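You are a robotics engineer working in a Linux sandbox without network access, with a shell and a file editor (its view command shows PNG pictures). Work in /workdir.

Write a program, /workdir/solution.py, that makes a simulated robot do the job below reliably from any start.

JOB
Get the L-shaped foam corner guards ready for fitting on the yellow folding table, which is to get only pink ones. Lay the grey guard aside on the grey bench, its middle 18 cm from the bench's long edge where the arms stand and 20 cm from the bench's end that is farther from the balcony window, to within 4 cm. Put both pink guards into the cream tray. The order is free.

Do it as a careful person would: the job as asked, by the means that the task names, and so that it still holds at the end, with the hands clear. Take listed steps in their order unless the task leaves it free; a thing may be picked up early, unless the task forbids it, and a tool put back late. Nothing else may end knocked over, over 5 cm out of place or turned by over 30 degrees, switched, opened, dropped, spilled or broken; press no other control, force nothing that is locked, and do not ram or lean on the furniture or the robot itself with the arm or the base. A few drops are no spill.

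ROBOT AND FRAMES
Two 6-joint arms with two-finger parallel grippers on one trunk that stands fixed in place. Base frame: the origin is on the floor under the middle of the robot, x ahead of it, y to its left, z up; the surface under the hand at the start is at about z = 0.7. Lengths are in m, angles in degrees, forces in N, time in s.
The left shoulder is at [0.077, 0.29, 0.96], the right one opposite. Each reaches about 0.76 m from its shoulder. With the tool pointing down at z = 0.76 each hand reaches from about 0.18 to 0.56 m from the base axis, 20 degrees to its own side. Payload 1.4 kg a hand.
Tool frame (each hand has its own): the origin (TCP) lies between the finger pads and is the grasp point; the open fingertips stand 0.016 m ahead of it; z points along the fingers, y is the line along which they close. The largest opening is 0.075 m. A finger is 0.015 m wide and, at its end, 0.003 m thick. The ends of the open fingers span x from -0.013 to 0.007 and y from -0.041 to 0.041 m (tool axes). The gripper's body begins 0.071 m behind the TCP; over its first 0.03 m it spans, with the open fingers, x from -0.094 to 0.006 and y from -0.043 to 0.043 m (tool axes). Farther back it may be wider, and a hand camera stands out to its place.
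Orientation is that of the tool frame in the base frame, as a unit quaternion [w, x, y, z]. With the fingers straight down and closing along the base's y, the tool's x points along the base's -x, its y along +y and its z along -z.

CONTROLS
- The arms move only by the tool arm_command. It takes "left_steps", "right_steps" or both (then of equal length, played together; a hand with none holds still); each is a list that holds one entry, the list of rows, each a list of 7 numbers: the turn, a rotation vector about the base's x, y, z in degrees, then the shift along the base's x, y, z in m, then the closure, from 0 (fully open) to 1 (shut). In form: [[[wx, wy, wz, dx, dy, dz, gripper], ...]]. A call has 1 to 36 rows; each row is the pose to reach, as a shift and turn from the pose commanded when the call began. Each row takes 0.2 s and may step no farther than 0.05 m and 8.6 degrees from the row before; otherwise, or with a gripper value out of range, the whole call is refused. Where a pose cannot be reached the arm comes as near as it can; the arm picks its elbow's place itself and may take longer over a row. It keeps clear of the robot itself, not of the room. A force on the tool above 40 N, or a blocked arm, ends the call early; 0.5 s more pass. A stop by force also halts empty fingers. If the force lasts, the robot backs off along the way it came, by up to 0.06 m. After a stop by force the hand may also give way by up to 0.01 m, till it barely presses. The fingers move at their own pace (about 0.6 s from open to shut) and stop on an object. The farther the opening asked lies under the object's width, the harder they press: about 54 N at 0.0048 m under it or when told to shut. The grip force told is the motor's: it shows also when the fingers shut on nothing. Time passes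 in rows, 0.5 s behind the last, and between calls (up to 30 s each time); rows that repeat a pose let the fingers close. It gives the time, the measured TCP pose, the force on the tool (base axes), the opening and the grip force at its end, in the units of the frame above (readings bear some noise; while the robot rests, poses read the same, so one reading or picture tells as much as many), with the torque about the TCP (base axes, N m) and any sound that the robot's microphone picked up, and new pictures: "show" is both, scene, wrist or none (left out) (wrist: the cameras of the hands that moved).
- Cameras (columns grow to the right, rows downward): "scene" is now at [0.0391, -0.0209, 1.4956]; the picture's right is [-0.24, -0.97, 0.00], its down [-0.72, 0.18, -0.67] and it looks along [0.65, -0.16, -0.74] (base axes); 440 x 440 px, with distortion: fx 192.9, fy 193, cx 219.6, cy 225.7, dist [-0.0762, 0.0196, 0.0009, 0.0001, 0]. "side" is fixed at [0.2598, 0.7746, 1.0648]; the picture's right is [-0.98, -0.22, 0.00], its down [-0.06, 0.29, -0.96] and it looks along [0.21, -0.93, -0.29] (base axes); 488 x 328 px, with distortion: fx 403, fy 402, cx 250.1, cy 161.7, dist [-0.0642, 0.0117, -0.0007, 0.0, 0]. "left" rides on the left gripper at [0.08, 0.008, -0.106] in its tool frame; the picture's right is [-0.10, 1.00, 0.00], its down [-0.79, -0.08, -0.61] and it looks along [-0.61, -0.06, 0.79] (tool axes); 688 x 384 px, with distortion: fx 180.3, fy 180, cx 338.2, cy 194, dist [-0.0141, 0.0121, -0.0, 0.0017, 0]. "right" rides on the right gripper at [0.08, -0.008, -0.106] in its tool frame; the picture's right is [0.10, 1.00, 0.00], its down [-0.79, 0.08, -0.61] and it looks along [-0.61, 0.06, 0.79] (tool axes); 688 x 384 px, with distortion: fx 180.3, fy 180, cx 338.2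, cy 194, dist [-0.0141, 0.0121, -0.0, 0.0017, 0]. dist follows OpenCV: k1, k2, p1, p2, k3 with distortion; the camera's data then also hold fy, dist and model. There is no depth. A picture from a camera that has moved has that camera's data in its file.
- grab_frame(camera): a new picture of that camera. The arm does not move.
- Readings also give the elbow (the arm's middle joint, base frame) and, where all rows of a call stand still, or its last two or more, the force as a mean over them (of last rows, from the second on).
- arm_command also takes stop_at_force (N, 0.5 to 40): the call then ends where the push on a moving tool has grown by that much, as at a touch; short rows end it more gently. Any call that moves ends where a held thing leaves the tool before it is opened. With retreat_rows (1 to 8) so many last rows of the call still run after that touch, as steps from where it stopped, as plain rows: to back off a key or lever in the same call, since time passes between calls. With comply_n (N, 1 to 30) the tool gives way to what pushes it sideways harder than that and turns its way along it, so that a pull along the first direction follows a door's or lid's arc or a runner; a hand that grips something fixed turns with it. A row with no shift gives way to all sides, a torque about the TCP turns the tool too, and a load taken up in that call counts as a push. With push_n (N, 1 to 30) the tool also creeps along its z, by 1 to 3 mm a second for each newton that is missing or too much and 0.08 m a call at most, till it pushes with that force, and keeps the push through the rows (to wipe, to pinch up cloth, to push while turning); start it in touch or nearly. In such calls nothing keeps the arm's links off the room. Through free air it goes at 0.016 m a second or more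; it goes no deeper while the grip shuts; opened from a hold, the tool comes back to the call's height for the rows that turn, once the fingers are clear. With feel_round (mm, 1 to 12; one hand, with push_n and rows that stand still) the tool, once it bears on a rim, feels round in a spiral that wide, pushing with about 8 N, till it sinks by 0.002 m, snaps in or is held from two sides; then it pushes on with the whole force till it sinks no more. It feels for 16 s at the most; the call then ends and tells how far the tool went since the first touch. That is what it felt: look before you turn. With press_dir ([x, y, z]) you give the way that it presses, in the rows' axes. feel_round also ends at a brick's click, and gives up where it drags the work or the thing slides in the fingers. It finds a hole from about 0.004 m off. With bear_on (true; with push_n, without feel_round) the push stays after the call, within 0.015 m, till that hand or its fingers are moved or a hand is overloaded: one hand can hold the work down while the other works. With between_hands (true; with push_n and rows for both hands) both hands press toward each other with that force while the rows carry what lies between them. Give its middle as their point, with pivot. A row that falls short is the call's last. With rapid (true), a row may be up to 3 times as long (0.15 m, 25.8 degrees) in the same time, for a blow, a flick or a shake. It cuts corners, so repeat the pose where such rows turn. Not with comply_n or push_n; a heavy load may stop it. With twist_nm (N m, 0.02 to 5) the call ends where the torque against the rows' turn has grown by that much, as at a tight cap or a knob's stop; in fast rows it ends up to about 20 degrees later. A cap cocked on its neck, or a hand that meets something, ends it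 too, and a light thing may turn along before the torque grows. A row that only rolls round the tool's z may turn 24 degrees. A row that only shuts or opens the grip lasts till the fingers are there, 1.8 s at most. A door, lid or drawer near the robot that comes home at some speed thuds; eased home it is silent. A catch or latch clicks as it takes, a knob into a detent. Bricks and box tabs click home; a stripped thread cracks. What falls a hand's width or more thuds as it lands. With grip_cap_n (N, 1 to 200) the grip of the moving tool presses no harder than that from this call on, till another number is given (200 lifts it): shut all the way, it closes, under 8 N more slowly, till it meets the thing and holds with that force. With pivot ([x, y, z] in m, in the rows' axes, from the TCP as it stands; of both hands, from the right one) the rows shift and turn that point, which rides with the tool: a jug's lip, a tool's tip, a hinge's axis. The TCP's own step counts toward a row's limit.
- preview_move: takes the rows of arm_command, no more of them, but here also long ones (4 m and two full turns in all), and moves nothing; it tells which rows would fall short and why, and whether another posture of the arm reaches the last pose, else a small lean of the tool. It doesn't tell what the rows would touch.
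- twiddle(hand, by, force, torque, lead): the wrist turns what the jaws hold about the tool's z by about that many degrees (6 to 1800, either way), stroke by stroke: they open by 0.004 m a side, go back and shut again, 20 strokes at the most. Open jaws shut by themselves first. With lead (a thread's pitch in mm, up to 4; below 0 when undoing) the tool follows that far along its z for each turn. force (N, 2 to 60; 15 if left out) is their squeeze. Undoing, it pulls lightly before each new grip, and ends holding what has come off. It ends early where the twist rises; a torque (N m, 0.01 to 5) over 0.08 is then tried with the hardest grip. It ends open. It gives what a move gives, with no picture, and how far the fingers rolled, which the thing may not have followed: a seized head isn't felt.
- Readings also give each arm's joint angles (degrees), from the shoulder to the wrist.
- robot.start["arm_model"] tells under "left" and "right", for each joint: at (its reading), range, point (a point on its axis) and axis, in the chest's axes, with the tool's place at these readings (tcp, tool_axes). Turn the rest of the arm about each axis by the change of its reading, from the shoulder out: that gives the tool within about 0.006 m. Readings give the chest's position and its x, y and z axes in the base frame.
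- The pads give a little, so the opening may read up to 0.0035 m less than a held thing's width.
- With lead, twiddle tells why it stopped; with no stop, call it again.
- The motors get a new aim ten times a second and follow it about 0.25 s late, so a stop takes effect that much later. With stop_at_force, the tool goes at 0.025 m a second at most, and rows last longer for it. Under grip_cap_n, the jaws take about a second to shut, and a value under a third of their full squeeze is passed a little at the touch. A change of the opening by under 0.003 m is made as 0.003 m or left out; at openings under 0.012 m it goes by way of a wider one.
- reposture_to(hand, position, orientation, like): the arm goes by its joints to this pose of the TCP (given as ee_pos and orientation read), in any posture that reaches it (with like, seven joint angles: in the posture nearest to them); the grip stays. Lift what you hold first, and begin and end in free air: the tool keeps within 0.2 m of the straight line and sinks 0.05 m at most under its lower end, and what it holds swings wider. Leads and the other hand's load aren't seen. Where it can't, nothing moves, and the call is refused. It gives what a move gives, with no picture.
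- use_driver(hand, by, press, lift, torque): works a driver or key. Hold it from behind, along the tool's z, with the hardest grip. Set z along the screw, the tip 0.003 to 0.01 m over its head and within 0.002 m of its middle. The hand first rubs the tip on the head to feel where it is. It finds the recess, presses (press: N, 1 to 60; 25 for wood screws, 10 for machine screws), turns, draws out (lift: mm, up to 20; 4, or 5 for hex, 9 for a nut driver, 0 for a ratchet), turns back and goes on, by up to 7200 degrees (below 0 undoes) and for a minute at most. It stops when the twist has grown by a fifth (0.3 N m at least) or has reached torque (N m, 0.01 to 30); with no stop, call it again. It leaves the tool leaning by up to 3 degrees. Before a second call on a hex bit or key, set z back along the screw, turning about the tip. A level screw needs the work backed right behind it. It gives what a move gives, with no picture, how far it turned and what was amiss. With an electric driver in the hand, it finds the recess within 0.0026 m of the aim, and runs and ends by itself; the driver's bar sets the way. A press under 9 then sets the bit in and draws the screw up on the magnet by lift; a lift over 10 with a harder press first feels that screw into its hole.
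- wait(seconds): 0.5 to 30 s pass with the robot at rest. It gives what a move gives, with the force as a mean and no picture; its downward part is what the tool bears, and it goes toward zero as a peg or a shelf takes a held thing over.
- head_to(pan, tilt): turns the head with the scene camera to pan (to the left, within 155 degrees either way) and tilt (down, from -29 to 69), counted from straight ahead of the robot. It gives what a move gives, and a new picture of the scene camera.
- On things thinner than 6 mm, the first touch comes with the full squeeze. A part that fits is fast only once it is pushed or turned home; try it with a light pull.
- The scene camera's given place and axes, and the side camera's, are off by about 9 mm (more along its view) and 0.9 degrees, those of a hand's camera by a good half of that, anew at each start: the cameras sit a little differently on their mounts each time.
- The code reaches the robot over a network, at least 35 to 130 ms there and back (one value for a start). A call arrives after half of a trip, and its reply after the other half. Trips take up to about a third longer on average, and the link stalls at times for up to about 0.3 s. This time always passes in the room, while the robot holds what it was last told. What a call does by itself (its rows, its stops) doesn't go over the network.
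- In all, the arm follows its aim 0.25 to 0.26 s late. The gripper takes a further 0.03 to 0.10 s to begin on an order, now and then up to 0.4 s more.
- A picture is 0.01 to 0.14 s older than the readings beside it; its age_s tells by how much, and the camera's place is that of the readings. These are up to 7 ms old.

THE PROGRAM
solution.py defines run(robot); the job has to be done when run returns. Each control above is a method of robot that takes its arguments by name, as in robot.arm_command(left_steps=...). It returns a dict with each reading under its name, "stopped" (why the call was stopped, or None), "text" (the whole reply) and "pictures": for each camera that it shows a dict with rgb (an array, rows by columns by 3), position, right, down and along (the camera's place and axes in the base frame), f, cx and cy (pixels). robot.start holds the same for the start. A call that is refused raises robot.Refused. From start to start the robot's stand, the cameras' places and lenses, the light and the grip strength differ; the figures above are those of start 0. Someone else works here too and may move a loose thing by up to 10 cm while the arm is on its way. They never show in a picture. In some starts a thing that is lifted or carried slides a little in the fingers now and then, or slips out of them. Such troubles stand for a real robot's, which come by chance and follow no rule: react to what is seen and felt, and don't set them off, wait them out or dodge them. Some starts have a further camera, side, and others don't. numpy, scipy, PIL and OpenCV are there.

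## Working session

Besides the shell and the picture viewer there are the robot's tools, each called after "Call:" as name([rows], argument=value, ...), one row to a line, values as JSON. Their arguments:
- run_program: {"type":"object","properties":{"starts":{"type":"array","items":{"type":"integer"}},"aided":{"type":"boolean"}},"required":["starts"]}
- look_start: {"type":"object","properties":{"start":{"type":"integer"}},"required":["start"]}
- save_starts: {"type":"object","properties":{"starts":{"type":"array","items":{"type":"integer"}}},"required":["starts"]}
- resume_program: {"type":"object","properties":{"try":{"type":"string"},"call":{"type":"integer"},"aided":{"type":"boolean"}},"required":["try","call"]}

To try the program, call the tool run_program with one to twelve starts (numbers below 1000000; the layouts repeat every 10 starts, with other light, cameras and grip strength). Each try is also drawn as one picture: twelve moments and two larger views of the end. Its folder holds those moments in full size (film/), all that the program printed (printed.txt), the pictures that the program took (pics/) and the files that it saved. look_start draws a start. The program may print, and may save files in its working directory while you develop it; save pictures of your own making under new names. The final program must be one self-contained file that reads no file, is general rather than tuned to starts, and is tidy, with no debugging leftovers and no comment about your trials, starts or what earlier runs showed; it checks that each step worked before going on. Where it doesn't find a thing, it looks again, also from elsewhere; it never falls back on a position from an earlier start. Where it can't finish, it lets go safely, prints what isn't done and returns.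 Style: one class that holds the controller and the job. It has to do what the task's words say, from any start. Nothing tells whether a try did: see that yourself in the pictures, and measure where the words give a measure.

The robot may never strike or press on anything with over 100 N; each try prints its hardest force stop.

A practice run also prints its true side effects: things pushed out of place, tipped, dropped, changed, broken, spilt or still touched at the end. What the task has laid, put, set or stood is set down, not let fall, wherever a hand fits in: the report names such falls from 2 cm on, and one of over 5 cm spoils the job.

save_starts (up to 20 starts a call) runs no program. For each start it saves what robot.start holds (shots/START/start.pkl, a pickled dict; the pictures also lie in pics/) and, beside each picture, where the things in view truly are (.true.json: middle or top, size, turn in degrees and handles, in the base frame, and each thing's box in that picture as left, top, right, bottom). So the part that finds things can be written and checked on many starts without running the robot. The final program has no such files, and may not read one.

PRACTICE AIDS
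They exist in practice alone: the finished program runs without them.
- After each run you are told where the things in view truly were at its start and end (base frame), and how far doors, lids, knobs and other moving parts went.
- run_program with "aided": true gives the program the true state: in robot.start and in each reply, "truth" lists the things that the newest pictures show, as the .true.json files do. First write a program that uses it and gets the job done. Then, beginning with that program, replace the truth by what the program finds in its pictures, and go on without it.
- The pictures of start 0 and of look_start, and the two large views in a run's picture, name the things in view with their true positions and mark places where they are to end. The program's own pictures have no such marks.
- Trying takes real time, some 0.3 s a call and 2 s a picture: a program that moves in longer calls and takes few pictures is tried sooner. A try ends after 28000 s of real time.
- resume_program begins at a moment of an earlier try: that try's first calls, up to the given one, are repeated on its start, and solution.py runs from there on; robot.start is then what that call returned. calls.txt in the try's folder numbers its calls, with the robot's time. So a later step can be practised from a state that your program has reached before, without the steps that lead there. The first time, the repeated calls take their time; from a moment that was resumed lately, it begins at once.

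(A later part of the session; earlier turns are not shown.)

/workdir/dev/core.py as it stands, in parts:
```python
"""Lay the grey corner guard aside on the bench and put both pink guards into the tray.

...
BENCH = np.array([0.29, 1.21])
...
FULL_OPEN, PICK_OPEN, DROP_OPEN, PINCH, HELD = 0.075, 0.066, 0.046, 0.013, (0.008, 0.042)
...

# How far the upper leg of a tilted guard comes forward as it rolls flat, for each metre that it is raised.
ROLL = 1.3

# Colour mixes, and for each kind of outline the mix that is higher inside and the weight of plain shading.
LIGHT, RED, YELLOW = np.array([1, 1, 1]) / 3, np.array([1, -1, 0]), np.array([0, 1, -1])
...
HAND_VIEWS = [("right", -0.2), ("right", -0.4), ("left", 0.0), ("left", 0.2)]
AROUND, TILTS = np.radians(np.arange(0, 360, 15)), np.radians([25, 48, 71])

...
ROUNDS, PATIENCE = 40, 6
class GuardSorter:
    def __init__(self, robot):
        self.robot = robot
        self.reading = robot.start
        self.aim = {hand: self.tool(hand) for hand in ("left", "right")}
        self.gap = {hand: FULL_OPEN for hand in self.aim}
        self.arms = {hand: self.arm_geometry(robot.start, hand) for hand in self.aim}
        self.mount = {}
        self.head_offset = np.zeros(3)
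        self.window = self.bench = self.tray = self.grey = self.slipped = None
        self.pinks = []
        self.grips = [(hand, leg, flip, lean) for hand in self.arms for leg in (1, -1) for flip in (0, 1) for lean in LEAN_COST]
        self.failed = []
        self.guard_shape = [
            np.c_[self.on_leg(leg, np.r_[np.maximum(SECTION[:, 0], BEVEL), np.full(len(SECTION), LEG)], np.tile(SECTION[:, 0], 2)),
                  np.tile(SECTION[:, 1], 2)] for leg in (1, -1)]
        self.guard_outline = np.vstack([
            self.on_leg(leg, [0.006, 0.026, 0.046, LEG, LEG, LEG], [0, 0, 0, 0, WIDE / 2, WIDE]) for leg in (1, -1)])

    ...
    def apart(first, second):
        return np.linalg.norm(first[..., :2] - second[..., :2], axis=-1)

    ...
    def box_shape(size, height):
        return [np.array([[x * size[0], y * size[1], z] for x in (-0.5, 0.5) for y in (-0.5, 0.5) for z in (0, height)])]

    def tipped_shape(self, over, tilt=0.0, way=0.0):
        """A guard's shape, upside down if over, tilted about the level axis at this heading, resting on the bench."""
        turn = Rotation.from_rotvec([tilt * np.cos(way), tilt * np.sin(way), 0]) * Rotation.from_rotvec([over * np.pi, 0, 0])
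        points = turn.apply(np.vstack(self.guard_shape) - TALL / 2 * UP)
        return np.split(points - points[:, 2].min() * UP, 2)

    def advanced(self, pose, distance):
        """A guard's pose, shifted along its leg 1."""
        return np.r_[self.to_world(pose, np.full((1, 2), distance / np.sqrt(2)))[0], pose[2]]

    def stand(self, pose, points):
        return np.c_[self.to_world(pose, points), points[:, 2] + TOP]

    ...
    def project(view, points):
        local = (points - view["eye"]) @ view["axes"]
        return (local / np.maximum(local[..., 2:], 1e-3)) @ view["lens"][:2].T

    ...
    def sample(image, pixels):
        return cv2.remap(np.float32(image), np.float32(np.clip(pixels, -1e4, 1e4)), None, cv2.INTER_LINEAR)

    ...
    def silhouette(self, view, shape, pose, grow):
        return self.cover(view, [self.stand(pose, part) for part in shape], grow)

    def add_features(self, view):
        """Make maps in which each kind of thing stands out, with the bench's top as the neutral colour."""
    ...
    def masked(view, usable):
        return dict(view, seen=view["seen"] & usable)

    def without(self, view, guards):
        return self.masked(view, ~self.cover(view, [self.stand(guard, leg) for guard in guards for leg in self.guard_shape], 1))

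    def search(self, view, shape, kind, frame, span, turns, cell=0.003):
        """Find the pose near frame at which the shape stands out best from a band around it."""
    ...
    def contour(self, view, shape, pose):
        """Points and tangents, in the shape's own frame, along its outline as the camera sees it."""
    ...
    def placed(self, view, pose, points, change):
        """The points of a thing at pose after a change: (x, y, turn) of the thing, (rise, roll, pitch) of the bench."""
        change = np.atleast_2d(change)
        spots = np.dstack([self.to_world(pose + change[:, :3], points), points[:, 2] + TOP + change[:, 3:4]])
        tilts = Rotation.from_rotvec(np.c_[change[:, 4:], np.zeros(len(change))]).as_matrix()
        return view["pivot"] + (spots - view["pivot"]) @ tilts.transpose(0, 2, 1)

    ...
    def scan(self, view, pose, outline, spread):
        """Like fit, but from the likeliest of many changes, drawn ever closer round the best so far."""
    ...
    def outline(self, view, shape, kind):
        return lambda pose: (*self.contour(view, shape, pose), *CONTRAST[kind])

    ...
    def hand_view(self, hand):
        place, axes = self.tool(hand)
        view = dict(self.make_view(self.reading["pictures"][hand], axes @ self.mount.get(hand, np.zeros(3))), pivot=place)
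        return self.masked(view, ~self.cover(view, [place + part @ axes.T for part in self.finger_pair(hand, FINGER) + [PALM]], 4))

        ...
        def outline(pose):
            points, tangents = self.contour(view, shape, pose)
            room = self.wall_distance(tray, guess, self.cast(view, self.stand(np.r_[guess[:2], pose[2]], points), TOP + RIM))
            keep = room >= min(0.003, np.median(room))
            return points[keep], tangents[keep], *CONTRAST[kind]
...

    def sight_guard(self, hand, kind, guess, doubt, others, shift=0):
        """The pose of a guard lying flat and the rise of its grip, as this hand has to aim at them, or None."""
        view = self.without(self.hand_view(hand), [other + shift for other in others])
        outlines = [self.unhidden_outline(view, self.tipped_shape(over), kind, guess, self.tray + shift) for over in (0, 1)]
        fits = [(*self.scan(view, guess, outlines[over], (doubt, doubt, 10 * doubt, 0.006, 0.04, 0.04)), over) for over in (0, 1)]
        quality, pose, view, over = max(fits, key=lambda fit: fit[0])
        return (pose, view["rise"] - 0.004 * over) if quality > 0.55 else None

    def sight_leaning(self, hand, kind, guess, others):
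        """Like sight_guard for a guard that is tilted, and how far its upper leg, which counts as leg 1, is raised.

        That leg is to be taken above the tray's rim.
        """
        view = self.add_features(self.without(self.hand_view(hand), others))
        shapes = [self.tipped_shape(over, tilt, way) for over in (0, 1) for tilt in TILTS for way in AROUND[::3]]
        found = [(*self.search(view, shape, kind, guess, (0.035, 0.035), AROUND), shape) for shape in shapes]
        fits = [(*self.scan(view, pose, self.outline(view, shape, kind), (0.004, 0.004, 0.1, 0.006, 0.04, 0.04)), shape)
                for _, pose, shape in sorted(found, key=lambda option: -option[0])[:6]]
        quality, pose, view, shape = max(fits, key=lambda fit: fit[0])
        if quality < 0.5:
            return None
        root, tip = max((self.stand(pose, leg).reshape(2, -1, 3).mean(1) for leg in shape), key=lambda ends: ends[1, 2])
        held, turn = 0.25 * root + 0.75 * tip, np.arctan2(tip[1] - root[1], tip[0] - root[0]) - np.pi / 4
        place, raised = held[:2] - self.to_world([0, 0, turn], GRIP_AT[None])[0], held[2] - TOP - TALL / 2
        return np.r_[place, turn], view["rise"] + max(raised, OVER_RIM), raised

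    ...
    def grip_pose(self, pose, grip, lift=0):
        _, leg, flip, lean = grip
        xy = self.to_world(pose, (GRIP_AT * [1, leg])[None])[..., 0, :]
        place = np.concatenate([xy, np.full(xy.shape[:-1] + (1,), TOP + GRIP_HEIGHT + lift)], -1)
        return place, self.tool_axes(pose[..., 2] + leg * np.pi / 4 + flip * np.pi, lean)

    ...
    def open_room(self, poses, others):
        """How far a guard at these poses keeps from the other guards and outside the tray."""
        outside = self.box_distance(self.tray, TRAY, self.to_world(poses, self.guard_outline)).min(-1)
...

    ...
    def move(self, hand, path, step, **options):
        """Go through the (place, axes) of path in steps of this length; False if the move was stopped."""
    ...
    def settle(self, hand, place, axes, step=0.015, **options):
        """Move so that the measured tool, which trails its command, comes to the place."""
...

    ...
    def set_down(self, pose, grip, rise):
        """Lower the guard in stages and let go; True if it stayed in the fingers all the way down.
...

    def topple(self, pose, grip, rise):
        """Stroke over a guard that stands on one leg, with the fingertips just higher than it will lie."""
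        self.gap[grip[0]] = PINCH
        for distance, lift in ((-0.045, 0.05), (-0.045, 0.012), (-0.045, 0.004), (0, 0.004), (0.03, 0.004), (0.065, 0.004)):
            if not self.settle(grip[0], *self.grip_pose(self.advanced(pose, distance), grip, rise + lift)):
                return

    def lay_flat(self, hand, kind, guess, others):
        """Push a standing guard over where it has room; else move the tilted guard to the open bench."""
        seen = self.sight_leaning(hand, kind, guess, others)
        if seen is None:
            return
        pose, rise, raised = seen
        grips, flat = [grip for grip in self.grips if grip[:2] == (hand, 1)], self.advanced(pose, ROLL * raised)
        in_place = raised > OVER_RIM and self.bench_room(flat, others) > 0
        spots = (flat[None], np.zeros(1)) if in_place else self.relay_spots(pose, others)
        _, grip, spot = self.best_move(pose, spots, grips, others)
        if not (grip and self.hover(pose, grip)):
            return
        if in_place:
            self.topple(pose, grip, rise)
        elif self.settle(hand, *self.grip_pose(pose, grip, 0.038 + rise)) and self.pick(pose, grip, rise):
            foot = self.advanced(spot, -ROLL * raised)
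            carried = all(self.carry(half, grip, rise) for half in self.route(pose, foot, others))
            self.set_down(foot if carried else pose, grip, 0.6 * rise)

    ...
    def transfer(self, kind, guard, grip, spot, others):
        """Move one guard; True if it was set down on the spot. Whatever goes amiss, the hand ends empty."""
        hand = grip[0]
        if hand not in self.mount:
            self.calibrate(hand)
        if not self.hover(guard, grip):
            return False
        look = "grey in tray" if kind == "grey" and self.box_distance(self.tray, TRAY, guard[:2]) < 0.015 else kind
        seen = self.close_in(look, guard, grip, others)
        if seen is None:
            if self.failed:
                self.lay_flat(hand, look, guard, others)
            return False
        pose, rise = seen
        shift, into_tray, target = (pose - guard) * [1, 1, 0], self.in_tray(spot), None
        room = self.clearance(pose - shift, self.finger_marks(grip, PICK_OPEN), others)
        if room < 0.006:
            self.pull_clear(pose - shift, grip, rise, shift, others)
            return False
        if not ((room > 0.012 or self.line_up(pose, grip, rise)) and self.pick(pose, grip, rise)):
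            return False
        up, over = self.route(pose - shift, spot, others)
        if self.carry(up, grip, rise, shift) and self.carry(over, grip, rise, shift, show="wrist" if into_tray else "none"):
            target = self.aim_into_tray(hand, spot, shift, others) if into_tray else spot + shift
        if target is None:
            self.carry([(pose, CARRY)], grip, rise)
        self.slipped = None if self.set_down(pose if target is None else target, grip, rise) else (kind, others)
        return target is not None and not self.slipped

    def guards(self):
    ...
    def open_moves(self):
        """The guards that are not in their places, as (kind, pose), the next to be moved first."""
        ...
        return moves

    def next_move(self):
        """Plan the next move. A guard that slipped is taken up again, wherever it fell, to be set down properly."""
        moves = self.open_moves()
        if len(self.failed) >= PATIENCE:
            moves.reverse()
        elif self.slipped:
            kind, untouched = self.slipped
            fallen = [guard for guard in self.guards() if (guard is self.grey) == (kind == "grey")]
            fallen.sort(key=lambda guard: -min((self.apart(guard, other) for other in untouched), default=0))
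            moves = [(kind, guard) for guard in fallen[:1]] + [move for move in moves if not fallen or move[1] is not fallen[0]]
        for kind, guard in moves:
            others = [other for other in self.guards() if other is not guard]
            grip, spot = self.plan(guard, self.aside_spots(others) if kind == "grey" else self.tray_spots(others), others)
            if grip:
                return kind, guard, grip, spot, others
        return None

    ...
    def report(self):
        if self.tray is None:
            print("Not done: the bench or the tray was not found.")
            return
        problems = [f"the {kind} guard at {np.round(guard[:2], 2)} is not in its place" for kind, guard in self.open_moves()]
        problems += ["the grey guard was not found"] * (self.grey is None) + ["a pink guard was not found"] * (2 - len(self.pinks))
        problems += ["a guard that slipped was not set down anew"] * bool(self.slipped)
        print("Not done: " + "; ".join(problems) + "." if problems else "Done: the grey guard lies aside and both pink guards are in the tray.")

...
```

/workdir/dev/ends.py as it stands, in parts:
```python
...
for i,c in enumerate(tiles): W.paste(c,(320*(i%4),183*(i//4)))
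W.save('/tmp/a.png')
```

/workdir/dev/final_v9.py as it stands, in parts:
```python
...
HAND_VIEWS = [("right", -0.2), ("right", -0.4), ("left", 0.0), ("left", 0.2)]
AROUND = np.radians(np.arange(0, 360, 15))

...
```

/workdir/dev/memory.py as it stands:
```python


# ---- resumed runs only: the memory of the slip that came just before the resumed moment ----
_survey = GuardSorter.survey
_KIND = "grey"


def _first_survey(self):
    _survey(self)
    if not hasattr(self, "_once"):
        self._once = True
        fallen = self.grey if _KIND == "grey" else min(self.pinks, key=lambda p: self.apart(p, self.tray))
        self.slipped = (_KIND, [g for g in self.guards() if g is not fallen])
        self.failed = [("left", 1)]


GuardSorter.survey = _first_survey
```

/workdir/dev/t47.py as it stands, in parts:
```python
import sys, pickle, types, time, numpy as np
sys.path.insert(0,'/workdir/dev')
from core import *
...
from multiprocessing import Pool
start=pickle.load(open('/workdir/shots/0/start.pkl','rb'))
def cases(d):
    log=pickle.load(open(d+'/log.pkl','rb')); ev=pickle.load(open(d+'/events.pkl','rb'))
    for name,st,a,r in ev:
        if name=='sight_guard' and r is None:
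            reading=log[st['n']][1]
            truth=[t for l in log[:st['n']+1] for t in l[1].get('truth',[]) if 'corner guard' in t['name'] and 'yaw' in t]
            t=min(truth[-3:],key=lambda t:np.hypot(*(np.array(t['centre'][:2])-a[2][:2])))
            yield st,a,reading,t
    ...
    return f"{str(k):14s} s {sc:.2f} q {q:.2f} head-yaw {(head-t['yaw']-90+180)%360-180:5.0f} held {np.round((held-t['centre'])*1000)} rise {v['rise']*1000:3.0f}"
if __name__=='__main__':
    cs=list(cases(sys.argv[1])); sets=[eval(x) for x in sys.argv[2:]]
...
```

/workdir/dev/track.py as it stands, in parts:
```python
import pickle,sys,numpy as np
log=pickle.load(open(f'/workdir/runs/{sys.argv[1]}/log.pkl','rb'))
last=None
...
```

```bash
cd /workdir && nproc && cat > dev/t48.py <<'E'
import sys, pickle, types, time, numpy as np
sys.path.insert(0,'/workdir/dev')
from core import *
import cv2; cv2.setNumThreads(1)
from multiprocessing import Pool
start=pickle.load(open('/workdir/shots/0/start.pkl','rb'))
def cases(d):
    log=pickle.load(open(d+'/log.pkl','rb')); ev=pickle.load(open(d+'/events.pkl','rb'))
    for name,st,a,r in ev:
        if name=='sight_guard' and r is None:
            reading=log[st['n']][1]
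            truth=[t for l in log[:st['n']+1] for t in l[1].get('truth',[]) if 'corner guard' in t['name'] and 'yaw' in t]
            t=min(truth[-3:][::-1],key=lambda t:round(np.hypot(*(np.array(t['centre'][:2])-a[2][:2])),2))
            yield st,a,reading,t
def setup(c):
    st,a,reading,t=c
    s=GuardSorter(types.SimpleNamespace(start=start)); s.reading=reading
    s.bench,s.tray,s.mount=st['bench'],st['tray'],st['mount']
    return s
def draw(s,view,shape,pose,label):
    im=np.uint8(np.clip(view['rgb']*1.5,0,255)); im=cv2.resize(im,None,fx=2,fy=2,interpolation=cv2.INTER_CUBIC)
    pts,_=s.contour(view,shape,pose)
    px=s.project(view,s.stand(pose,pts))*2+0.5
    for p in px: cv2.circle(im,tuple(np.int32(p)),1,(255,255,0),-1)
    c=np.int32(np.clip(px.mean(0),[150,120],[im.shape[1]-150,im.shape[0]-120]))
    im=im[c[1]-120:c[1]+120,c[0]-150:c[0]+150].copy()
    cv2.putText(im,label,(3,14),0,0.45,(255,255,0),1)
    return im
def sheet(tiles):
    from PIL import Image
    while len(tiles)%5: tiles.append(np.zeros_like(tiles[0]))
    Image.fromarray(np.vstack([np.hstack(tiles[i:i+5]) for i in range(0,len(tiles),5)])).save('/tmp/a.png')
def fit(c):
    s=setup(c); st,a,reading,t=c
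    hand,kind,guess,_,others=a[:5]
    t0=time.time()
    view=s.add_features(s.without(s.hand_view(hand),others))
    keys=[(o,tl,w) for o in (0,1) for tl in (25,48,70,86) for w in range(0,360,45) if tl<60 or w%90==45]
    found=[(*s.search(view,s.tipped_shape(o,np.radians(tl),np.radians(w)),kind,guess,(0.035,0.035),AROUND),(o,tl,w)) for o,tl,w in keys]
    fits=[]
    for sc,pose,k in sorted(found,key=lambda o:-o[0])[:8]:
        shape=s.tipped_shape(k[0],*np.radians(k[1:]))
        fits.append((*s.scan(view,pose,s.outline(view,shape,kind),(0.004,0.004,0.1,0.006,0.04,0.04)),shape,k,sc))
    q,pose,v,shape,k,sc=max(fits,key=lambda f:f[0])
    return draw(s,v,shape,pose,f"{t['tilt']} {k} s{sc:.2f} q{q:.2f} {time.time()-t0:.0f}s")
if __name__=='__main__':
    cs=[c for d in sys.argv[1:] for c in cases(d)]
    with Pool(2) as p: sheet(p.map(fit,cs))
E
python dev/t48.py runs/061_start432630; python dev/track.py 061_start432630 | cut -c1-170 | tail -42
```

```text
2
18 carry/lay_flat           [ 0.498 -0.32   0.777] -0.9 0.0138 [([0.502, -0.3, 0.761], -147.0, 137)] 
19 set_down/lay_flat        [ 0.507 -0.316  0.76 ] 0.7 0.0138 [([0.511, -0.296, 0.744], -147.0, 137)] 
20 set_down/lay_flat        [ 0.513 -0.316  0.742] 2.2 0.0138 [([0.517, -0.296, 0.728], -146.0, 138)] 
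21 set_gap/let_go           [ 0.512 -0.315  0.741] 0.8 0.0458 [([0.519, -0.295, 0.727], -145.0, 135)] 
25 look_with_head/survey    [ 0.214 -0.551  0.947] -1.6 0.0656 [([0.519, -0.295, 0.727], -145.0, 135)] 
29 look_with_head/survey    [ 0.218 -0.553  0.947] -1.3 0.0656 [([0.519, -0.295, 0.727], -145.0, 135)] 
32 hover/lay_flat           [ 0.464 -0.324  0.842] -0.2 0.0656 [([0.519, -0.295, 0.727], -145.0, 135)] 
33 hover/lay_flat           [ 0.484 -0.324  0.807] 0.4 0.0656 [([0.519, -0.295, 0.727], -145.0, 135)] 
34 lay_flat/transfer        [ 0.511 -0.324  0.786] 0.2 0.0656 [([0.519, -0.295, 0.727], -145.0, 135)] 
35 pick/lay_flat            [ 0.515 -0.322  0.753] 1.9 0.0656 [([0.519, -0.295, 0.727], -145.0, 135)] 
36 pick/lay_flat            [ 0.51  -0.322  0.748] 0.5 0.0656 [([0.519, -0.295, 0.727], -145.0, 135)] 
37 set_gap/pick             [ 0.509 -0.322  0.746] -0.2 0.0141 [([0.517, -0.3, 0.728], -157.0, 137)] 
38 set_gap/let_go           [ 0.509 -0.323  0.746] 0.3 0.0666 [([0.518, -0.3, 0.727], -156.0, 135)] 
42 look_with_head/survey    [ 0.215 -0.554  0.948] -1.6 0.0666 [([0.518, -0.3, 0.727], -156.0, 135)] 
46 look_with_head/survey    [ 0.216 -0.55   0.946] -2.0 0.0666 [([0.518, -0.3, 0.727], -156.0, 135)] 
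53 set_gap/pick             [0.529 0.255 0.733] 1.8 0.0282 [([0.518, -0.3, 0.727], -156.0, 135), ([0.515, 0.282, 0.718], -91.0, 91)] 
59 set_gap/let_go           [ 0.475 -0.067  0.733] 2.6 0.0458 [([0.518, -0.3, 0.727], -156.0, 135), ([0.451, -0.033, 0.719], -55.0, 90)] 
63 look_with_head/survey    [ 0.217 -0.552  0.947] 0.2 0.0666 [([0.518, -0.3, 0.727], -156.0, 135)] 
67 look_with_head/survey    [ 0.218 -0.553  0.947] -1.6 0.0666 [([0.518, -0.3, 0.727], -156.0, 135)] 
71 look_with_head/survey    [ 0.216 -0.55   0.948] -0.2 0.0666 [([0.518, -0.3, 0.727], -156.0, 135)] 
74 hover/lay_flat           [ 0.433 -0.304  0.844] -1.1 0.0666 [([0.518, -0.3, 0.727], -156.0, 135)] 
75 hover/lay_flat           [ 0.457 -0.304  0.808] 0.4 0.0666 [([0.518, -0.3, 0.727], -156.0, 135)] 
76 topple/lay_flat          [ 0.512 -0.335  0.794] 0.9 0.0422 [([0.518, -0.3, 0.727], -156.0, 135)] 
77 topple/lay_flat          [ 0.51  -0.338  0.759] 1.5 0.0154 [([0.518, -0.3, 0.727], -156.0, 135)] 
78 topple/lay_flat          [ 0.509 -0.338  0.752] 1.5 0.0122 [([0.518, -0.3, 0.727], -156.0, 135)] 
79 topple/lay_flat          [ 0.481 -0.301  0.738] -1.4 0.0122 [([0.499, -0.263, 0.717], 166.0, 90)] 
80 topple/lay_flat          [ 0.472 -0.275  0.751] -1.9 0.0122 [([0.497, -0.256, 0.717], 159.0, 90)] 
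81 topple/lay_flat          [ 0.45  -0.243  0.749] -2.1 0.0122 [([0.497, -0.256, 0.717], 159.0, 90)] 
85 look_with_head/survey    [0.219 0.55  0.949] -0.6 0.0659 [] 
90 set_gap/pick             [ 0.526 -0.253  0.716] 1.2 0.0282 [([0.497, -0.255, 0.718], 159.0, 89)] 
93 set_gap/let_go           [ 0.52  -0.294  0.746] 0.6 0.0464 [([0.491, -0.251, 0.717], 166.0, 90)] 
97 look_with_head/survey    [0.219 0.55  0.949] 1.1 0.0659 [] 
102 set_gap/pick             [ 0.47  -0.235  0.715] 0.0 0.0275 [([0.494, -0.249, 0.718], 166.0, 90)] 
107 set_gap/let_go           [ 0.473 -0.288  0.715] 1.5 0.0458 [([0.5, -0.298, 0.717], 175.0, 90)] 
111 look_with_head/survey    [0.219 0.55  0.949] -0.1 0.0659 [] 
116 set_gap/pick             [0.505 0.084 0.734] 1.5 0.0291 [([0.494, 0.121, 0.718], -92.0, 91)] 
120 set_gap/let_go           [0.503 0.086 0.792] 0.7 0.0454 [([0.503, 0.102, 0.717], -2.0, 90)] 
122 look_with_head/survey    [0.221 0.548 0.95 ] -1.8 0.0454 [] 
130 look_with_head/survey    [0.223 0.548 0.948] -1.8 0.0656 [] 
135 set_gap/pick             [0.482 0.105 0.735] 1.4 0.0275 [([0.506, 0.1, 0.718], -4.0, 91)] 
141 set_gap/let_go           [ 0.455 -0.132  0.73 ] 0.6 0.0464 [([0.489, -0.117, 0.719], 17.0, 90)] 
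145 look_with_head/survey    [0.22 0.55 0.95] -0.4 0.0662 [] 
```

View /tmp/a.png

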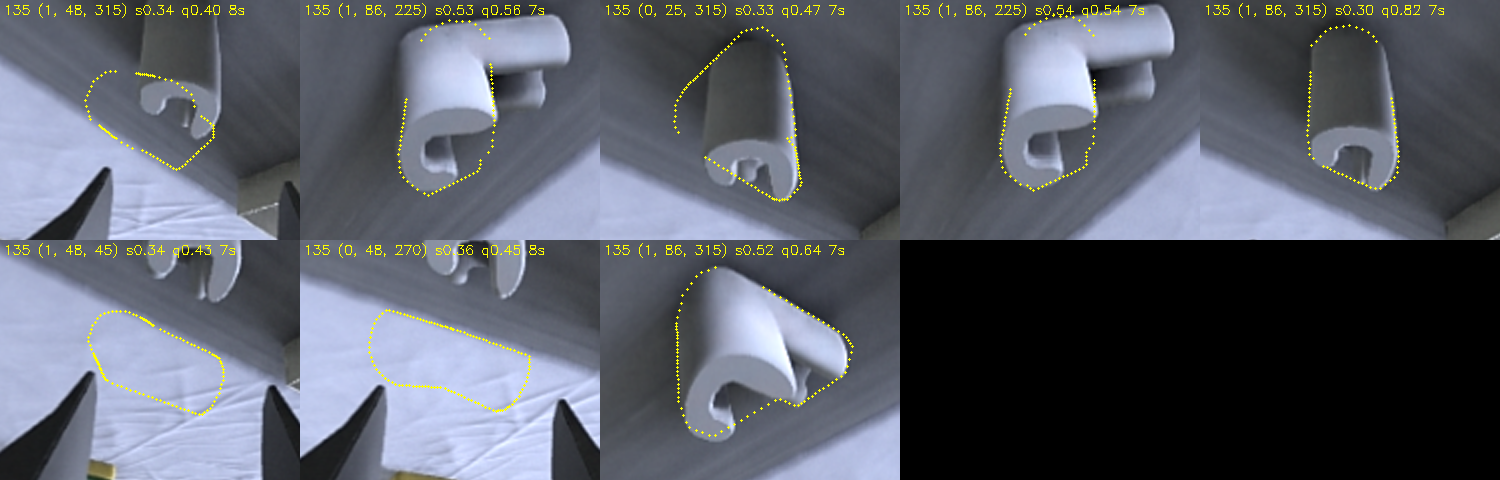

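```bash
cd /workdir && cat > dev/t49.py <<'E'
from t48 import *
def rate(s,view,tone,pose,outline,changes,width):
    points,tangents,mix,shade=(part[::2] if np.ndim(part) and len(part)>3 else part for part in outline(pose))
    pixels,ahead=(s.project(view,s.placed(view,pose,points+k*tangents,changes)) for k in (0,1e-4))
    across=(ahead-pixels)[...,::-1]*[-1,1]
    across*=width/(np.linalg.norm(across,axis=2,keepdims=True)+1e-9)
    step=s.sample(tone,pixels-across)-s.sample(tone,pixels+across)
    strength=np.minimum((np.maximum((step*mix).sum(2),0)+shade*np.abs(step@LIGHT))/0.25,1)
    seen=s.sample(view['seen'],pixels)
    return (strength*seen).sum(1)/np.maximum(seen.sum(1),0.4*len(points))
W=int(sys.argv[1]); N=int(sys.argv[2])
def fit(c):
    s=setup(c); st,a,reading,t=c
    hand,kind,guess,_,others=a[:5]
    t0=time.time()
    view=s.without(s.hand_view(hand),others)
    tone=np.log(cv2.GaussianBlur(view['rgb'],(0,0),1.0))
    keys=[(o,tl,w) for o in (0,1) for tl in (25,48,70,86) for w in range(0,360,45) if tl<60 or w%90==45]
    g=np.linspace(-0.036,0.036,13); changes=np.zeros((169,6)); changes[:,:2]=np.stack(np.meshgrid(g,g),-1).reshape(-1,2)
    found=[]
    for k in keys:
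        shape=s.tipped_shape(k[0],*np.radians(k[1:]))
        for turn in AROUND:
            pose=np.r_[guess[:2],turn]
            sc=rate(s,view,tone,pose,s.outline(view,shape,kind),changes,W)
            found.append((sc.max(),pose+changes[sc.argmax(),:3],k))
    fits=[]
    for sc,pose,k in sorted(found,key=lambda o:-o[0])[:N]:
        shape=s.tipped_shape(k[0],*np.radians(k[1:]))
        fits.append((*s.scan(view,pose,s.outline(view,shape,kind),(0.004,0.004,0.1,0.006,0.04,0.04)),shape,k,sc,len(fits)))
    q,pose,v,shape,k,sc,rank=max(fits,key=lambda f:f[0])
    return draw(s,v,shape,pose,f"{t['tilt']} {k} #{rank} s{sc:.2f} q{q:.2f} {time.time()-t0:.0f}s")
if __name__=='__main__':
    cs=[c for d in sys.argv[3:] for c in cases(d)]
    with Pool(2) as p: sheet(p.map(fit,cs))
E
cd dev && python t49.py 8 16 ../runs/061_start432630 ../runs/057_start145 ../runs/058_start204 ../runs/052_start17342 ../runs/055_start17342
```

```text
(no output)
```

View /tmp/a.png

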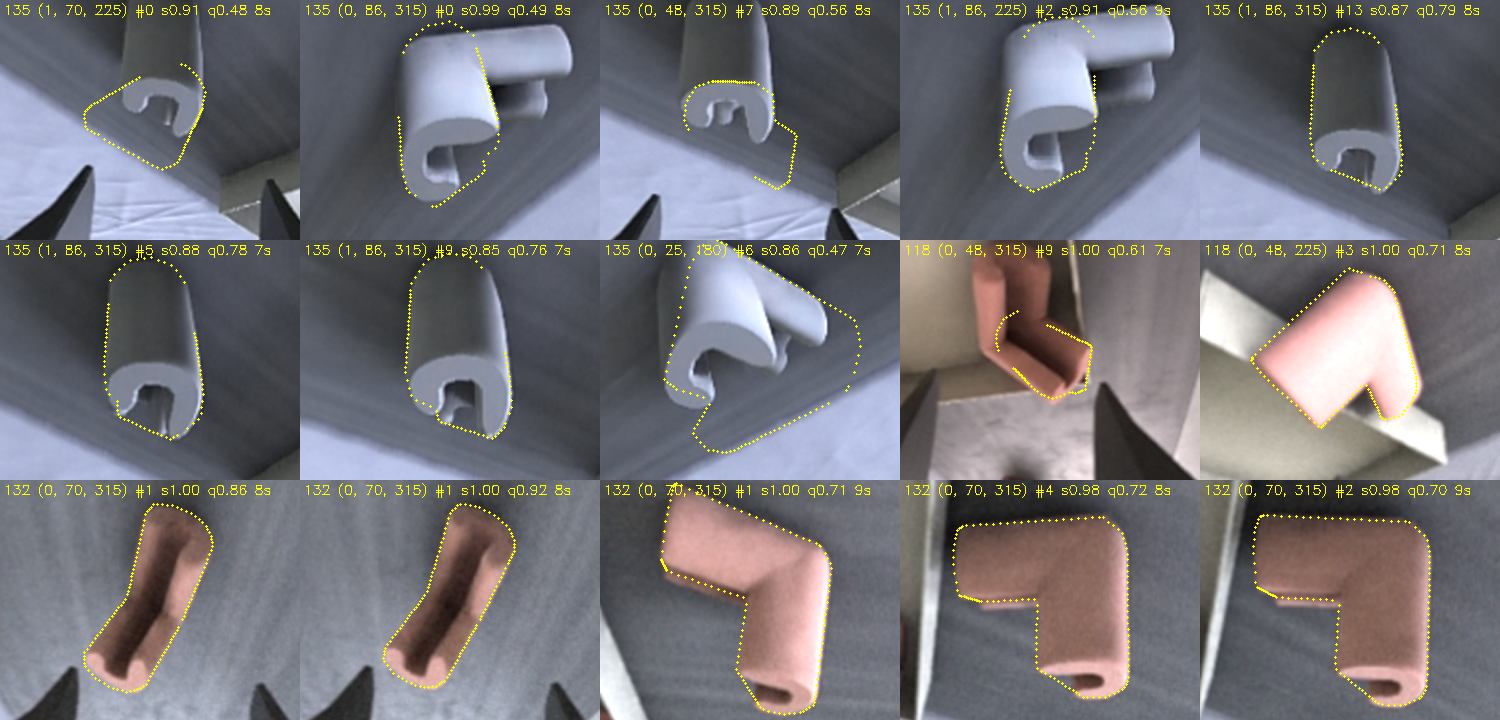

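```bash
cd /workdir && cat > dev/t50.py <<'E'
from t48 import *
def fit(c):
    s=setup(c); st,a,reading,t=c
    hand,kind,guess,_,others=a[:5]
    view=s.without(s.hand_view(hand),others)
    fits=[]
    for o in (0,1):
      for w in (45,135,225,315):
        shape=s.tipped_shape(o,np.radians(88),np.radians(w))
        root,tip=min((leg.reshape(2,-1,3).mean(1) for leg in shape),key=lambda e:e[1,2])
        h=np.arctan2(*(tip-root)[1::-1])
        for flip in (0,180):
            pose=np.r_[np.array(t['centre'][:2])+[-0.008,-0.012],np.radians(t['yaw']+flip)-h]
            fits.append((*s.scan(view,pose,s.outline(view,shape,kind),(0.007,0.007,0.06,0.006,0.04,0.04)),shape,(o,w,flip)))
    q,pose,v,shape,k=max(fits,key=lambda f:f[0])
    return draw(s,v,shape,pose,f"{k} q{q:.2f} n{len(s.contour(v,shape,pose)[0])} {np.round((pose-guess)[:2]*1000)} r{v['rise']*1000:.0f}")
if __name__=='__main__':
    cs=[c for d in sys.argv[1:] for c in cases(d)]
    with Pool(2) as p: sheet(p.map(fit,cs))
E
cd dev && python t50.py ../runs/061_start432630
```

```text
(no output)
```

View /tmp/a.png

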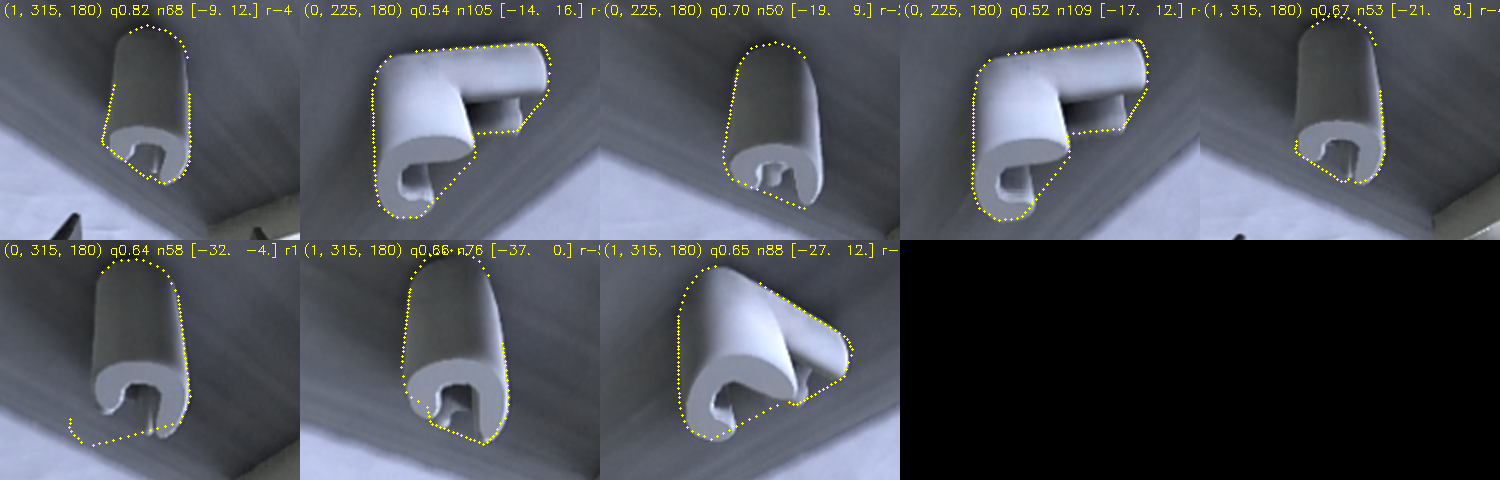

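```bash
cd /workdir && cat > dev/t51.py <<'E'
from t48 import *
def rate(s,view,tone,pose,outline,changes,width):
    points,tangents,mix,shade=(part[::2] if np.ndim(part) and len(part)>3 else part for part in outline(pose))
    pixels,ahead=(s.project(view,s.placed(view,pose,points+k*tangents,changes)) for k in (0,1e-4))
    across=(ahead-pixels)[...,::-1]*[-1,1]
    across*=width/(np.linalg.norm(across,axis=2,keepdims=True)+1e-9)
    step=s.sample(tone,pixels-across)-s.sample(tone,pixels+across)
    strength=np.minimum((np.maximum((step*mix).sum(2),0)+shade*np.abs(step@LIGHT))/0.25,1)
    seen=s.sample(view['seen'],pixels)
    return (strength*seen).sum(1)/np.maximum(seen.sum(1),0.4*len(points))
def fit(job):
    c,mode=job
    s=setup(c); st,a,reading,t=c
    hand,kind,guess,_,others=a[:5]
    t0=time.time()
    view=s.add_features(s.without(s.hand_view(hand),others))
    if 'm' in mode: view=s.masked(view,s.silhouette(view,s.box_shape(BENCH-0.03,0),s.bench,0))
    tone=np.log(cv2.GaussianBlur(view['rgb'],(0,0),1.0))
    keys=[(o,tl,w) for o in (0,1) for tl in (70,86) for w in (225,315)]
    g=np.linspace(-0.04,0.04,17); changes=np.zeros((289,6)); changes[:,:2]=np.stack(np.meshgrid(g,g),-1).reshape(-1,2)
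    found=[]
    for k in keys:
        shape=s.tipped_shape(k[0],*np.radians(k[1:]))
        if 'e' in mode:
            for turns in np.split(AROUND,4):
                opts=[]
                for turn in turns:
                    pose=np.r_[guess[:2],turn]
                    sc=rate(s,view,tone,pose,s.outline(view,shape,kind),changes,6)
                    opts.append((sc.max(),pose+changes[sc.argmax(),:3],k))
                found.append(max(opts,key=lambda o:o[0]))
        else:
            for turns in np.split(AROUND,4): found.append((*s.search(view,shape,kind,guess,(0.04,0.04),turns),k))
    fits=[]
    for sc,pose,k in sorted(found,key=lambda o:-o[0])[:16]:
        shape=s.tipped_shape(k[0],*np.radians(k[1:]))
        q,pose,v=s.scan(view,pose,s.outline(view,shape,kind),(0.005,0.005,0.1,0.006,0.04,0.04))
        area=s.silhouette(v,shape,pose,0).sum()
        fits.append((q*(len(s.contour(v,shape,pose)[0])/110)**0.25,pose,v,shape,k,sc,len(fits),q))
    q,pose,v,shape,k,sc,rank,q0=max(fits,key=lambda f:f[0])
    return draw(s,v,shape,pose,f"{mode} {k} #{rank} s{sc:.2f} q{q0:.2f} r{v['rise']*1000:.0f} {time.time()-t0:.0f}s")
if __name__=='__main__':
    cs=[(c,m) for m in sys.argv[1].split(',') for d in sys.argv[2:] for c in cases(d)]
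    with Pool(2) as p: out=p.map(fit,cs)
    from PIL import Image
    n=len(cs)//len(sys.argv[1].split(','))
    Image.fromarray(np.vstack([np.hstack(out[i:i+n]) for i in range(0,len(out),n)])).resize((n*240,192*len(out)//n)).save('/tmp/a.png')
E
cd dev && python t51.py r,rm,e,em ../runs/061_start432630
```

```text
(no output)
```

View /tmp/a.png

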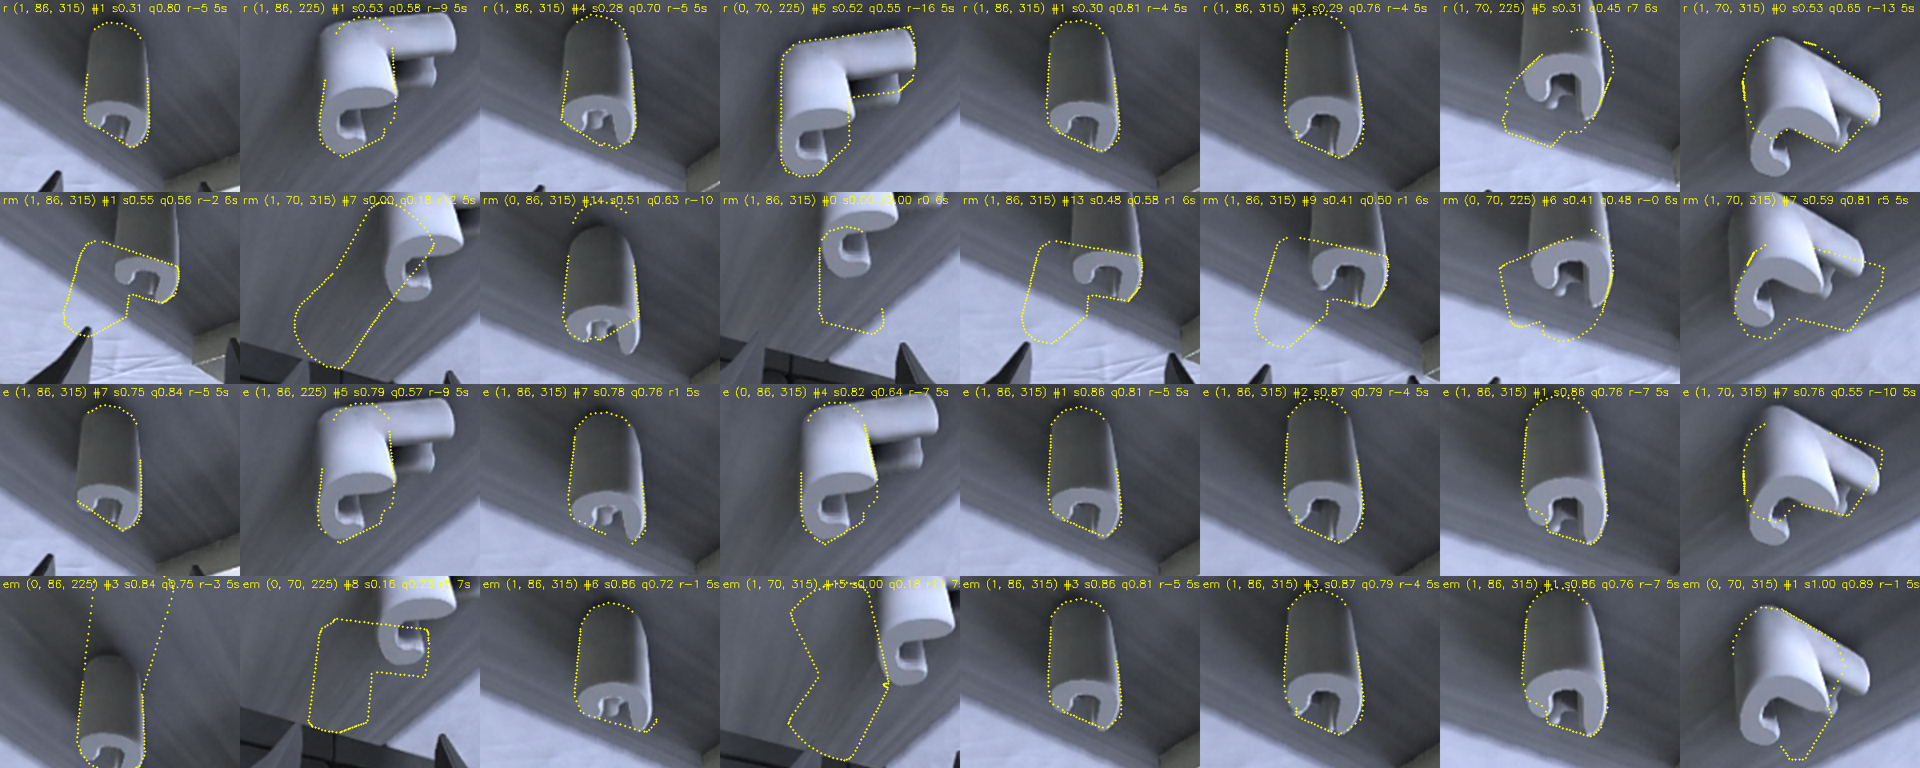

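```bash
cd /workdir && python - <<'E'
s=open('dev/core.py').read()
def swap(a,b,new):
    global s
    old=s[s.index(a):s.index(b)]
    s=s.replace(old,new)
def rep(a,b):
    global s
    assert s.count(a)==1,a
    s=s.replace(a,b)
rep('''# How far the upper leg of a tilted guard comes forward as it rolls flat, for each metre that it is raised.
ROLL = 1.3
''','''# A fallen guard may stand on one leg or lean on something: (tilt, heading of the tilt's axis) in degrees.
STANDING = [(tilt, way) for tilt in (70, 86) for way in (225, 315)]
LEANING = [(tilt, way) for tilt in (25, 48) for way in range(0, 360, 45)]

# How far its upper leg comes forward as it rolls flat, for each metre that it is raised, and the lift to push it over at.
ROLL, STROKE = 1.3, 0.04
''')
rep('AROUND, TILTS = np.radians(np.arange(0, 360, 15)), np.radians([25, 48, 71])','AROUND = np.radians(np.arange(0, 360, 15))')
rep('''        self.window = self.bench = self.tray = self.grey = self.slipped = None
        self.pinks = []
''','''        self.window = self.bench = self.tray = self.grey = None
        self.pinks = []
        self.slipped = {}
''')
swap('        shapes = [self.tipped_shape(over, tilt, way) for over','        quality, pose, view, shape = max(fits','''        tips = STANDING if self.open_room(guess, others) > 0.03 else STANDING + LEANING
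        shapes = [self.tipped_shape(over, *np.radians(tip)) for over in (0, 1) for tip in tips]
        found = [(*self.search(view, shape, kind, guess, (0.04, 0.04), turns), shape) for shape in shapes for turns in np.split(AROUND, 4)]
        fits = [(*self.scan(view, pose, self.outline(view, shape, kind), (0.005, 0.005, 0.1, 0.006, 0.04, 0.04)), shape)
                for _, pose, shape in sorted(found, key=lambda option: -option[0])[:16]]
''')
swap('    def topple(','    def lay_flat(','''    def topple(self, pose, grip):
        """Stroke over a guard that stands on one leg, with the fingertips just higher than it will lie."""
        self.gap[grip[0]] = PINCH
        for distance, lift in ((-0.045, 0.045), (-0.045, 0.02), (-0.045, 0.006), (-0.045, 0), (-0.015, 0), (0.01, 0), (0.035, 0)):
            if not self.settle(grip[0], *self.grip_pose(self.advanced(pose, distance), grip, STROKE + lift)):
                return

''')
rep('self.topple(pose, grip, rise)','self.topple(pose, grip)')
rep('''        self.slipped = None if self.set_down(pose if target is None else target, grip, rise) else (kind, others)
        return target is not None and not self.slipped
''','''        if not self.set_down(pose if target is None else target, grip, rise):
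            self.slipped[kind] = others
            return False
        if guard is self.fallen(kind):
            del self.slipped[kind]
        elif kind in self.slipped:
            self.slipped[kind] = [guard if target is None else spot]
        return target is not None
''')
swap('    def next_move(','        for kind, guard in moves:','''    def fallen(self, kind):
        """The guard of this kind that slipped and was not set down anew, or None: the one farthest from where the others lie."""
        guards = [guard for guard in self.guards() if kind in self.slipped and (guard is self.grey) == (kind == "grey")]
        return max(guards, key=lambda guard: min((self.apart(guard, other) for other in self.slipped[kind]), default=0), default=None)

    def next_move(self):
        """Plan the next move. A guard that slipped is taken up again, wherever it fell, to be set down properly."""
        moves = self.open_moves()
        if len(self.failed) < 2 * PATIENCE:
            fallen = [(kind, guard) for kind in self.slipped if (guard := self.fallen(kind)) is not None]
            moves = fallen + [(kind, guard) for kind, guard in moves if guard is not self.fallen(kind)]
        if len(self.failed) >= PATIENCE:
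            moves.reverse()
''')
rep('''        problems += ["a guard that slipped was not set down anew"] * bool(self.slipped)
''','''        problems += [f"a {kind} guard that slipped was not set down anew" for kind in self.slipped]
''')
open('dev/core.py','w').write(s)
m=open('dev/memory.py').read()
m=m.replace('self.slipped = (_KIND, [g for g in self.guards() if g is not fallen])','self.slipped = {_KIND: [g for g in self.guards() if g is not fallen]}')
open('dev/memory.py','w').write(m)
E
cat dev/core.py dev/wrap.py dev/memory.py > solution.py; python -c "import solution"; awk 'length>150' dev/core.py
```

```text
(no output)
```

Call:
resume_program(try="runs/060_start432630", call=20, aided=true)

```text
start 432630: the program ran to its end; ended at 228 s after 70 calls; force stops 0; side effects: none; picture: runs/062_start432630/film.png
truly, at the start (base frame, m): spare corner guard middle [0.512, -0.08, 0.719], turned -90.0 degrees; grey bench top [0.465, 0.105, 0.7], turned -90.0 degrees; corner guard middle [0.492, 0.12, 0.717], turned -90.0 degrees; guard tray middle [0.49, -0.08, 0.717], turned -90.0 degrees; corner guard middle [0.512, 0.28, 0.717], turned -90.0 degrees
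truly, at the end (base frame, m): spare corner guard middle [0.48, -0.301, 0.717], turned 176.0 degrees; grey bench top [0.465, 0.105, 0.7], turned -90.0 degrees; corner guard middle [0.451, -0.03, 0.719], turned -46.0 degrees; guard tray middle [0.488, -0.081, 0.717], turned -89.0 degrees; corner guard middle [0.452, -0.101, 0.719], turned -124.0 degrees
truly, parts that move: spray bottle trigger turns from 0 (shut) to 20 (open) degrees: -0 at the start, -0 to -0 on the way, -0 at the end
Done: the grey guard lies aside and both pink guards are in the tray.
```

Call:
resume_program(try="runs/060_start432630", call=37, aided=true)

```text
start 432630: the program ran to its end; ended at 432 s after 125 calls; force stops 0; side effects: none; picture: runs/063_start432630/film.png
truly, at the start (base frame, m): spare corner guard middle [0.512, -0.08, 0.719], turned -90.0 degrees; grey bench top [0.465, 0.105, 0.7], turned -90.0 degrees; corner guard middle [0.492, 0.12, 0.717], turned -90.0 degrees; guard tray middle [0.49, -0.08, 0.717], turned -90.0 degrees; corner guard middle [0.512, 0.28, 0.717], turned -90.0 degrees
truly, at the end (base frame, m): spare corner guard middle [0.475, -0.305, 0.717], turned 177.0 degrees; grey bench top [0.465, 0.105, 0.7], turned -90.0 degrees; corner guard middle [0.449, -0.054, 0.719], turned -146.0 degrees; guard tray middle [0.498, -0.079, 0.717], turned -90.0 degrees; corner guard middle [0.509, -0.133, 0.719], turned 157.0 degrees
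truly, parts that move: spray bottle trigger turns from 0 (shut) to 20 (open) degrees: -0 at the start, -0 to -0 on the way, -0 at the end; inner table legs turns from 0 (shut) to 60 (open) degrees: -0 at the start, -0 to -0 on the way, -0 at the end
Done: the grey guard lies aside and both pink guards are in the tray.
```

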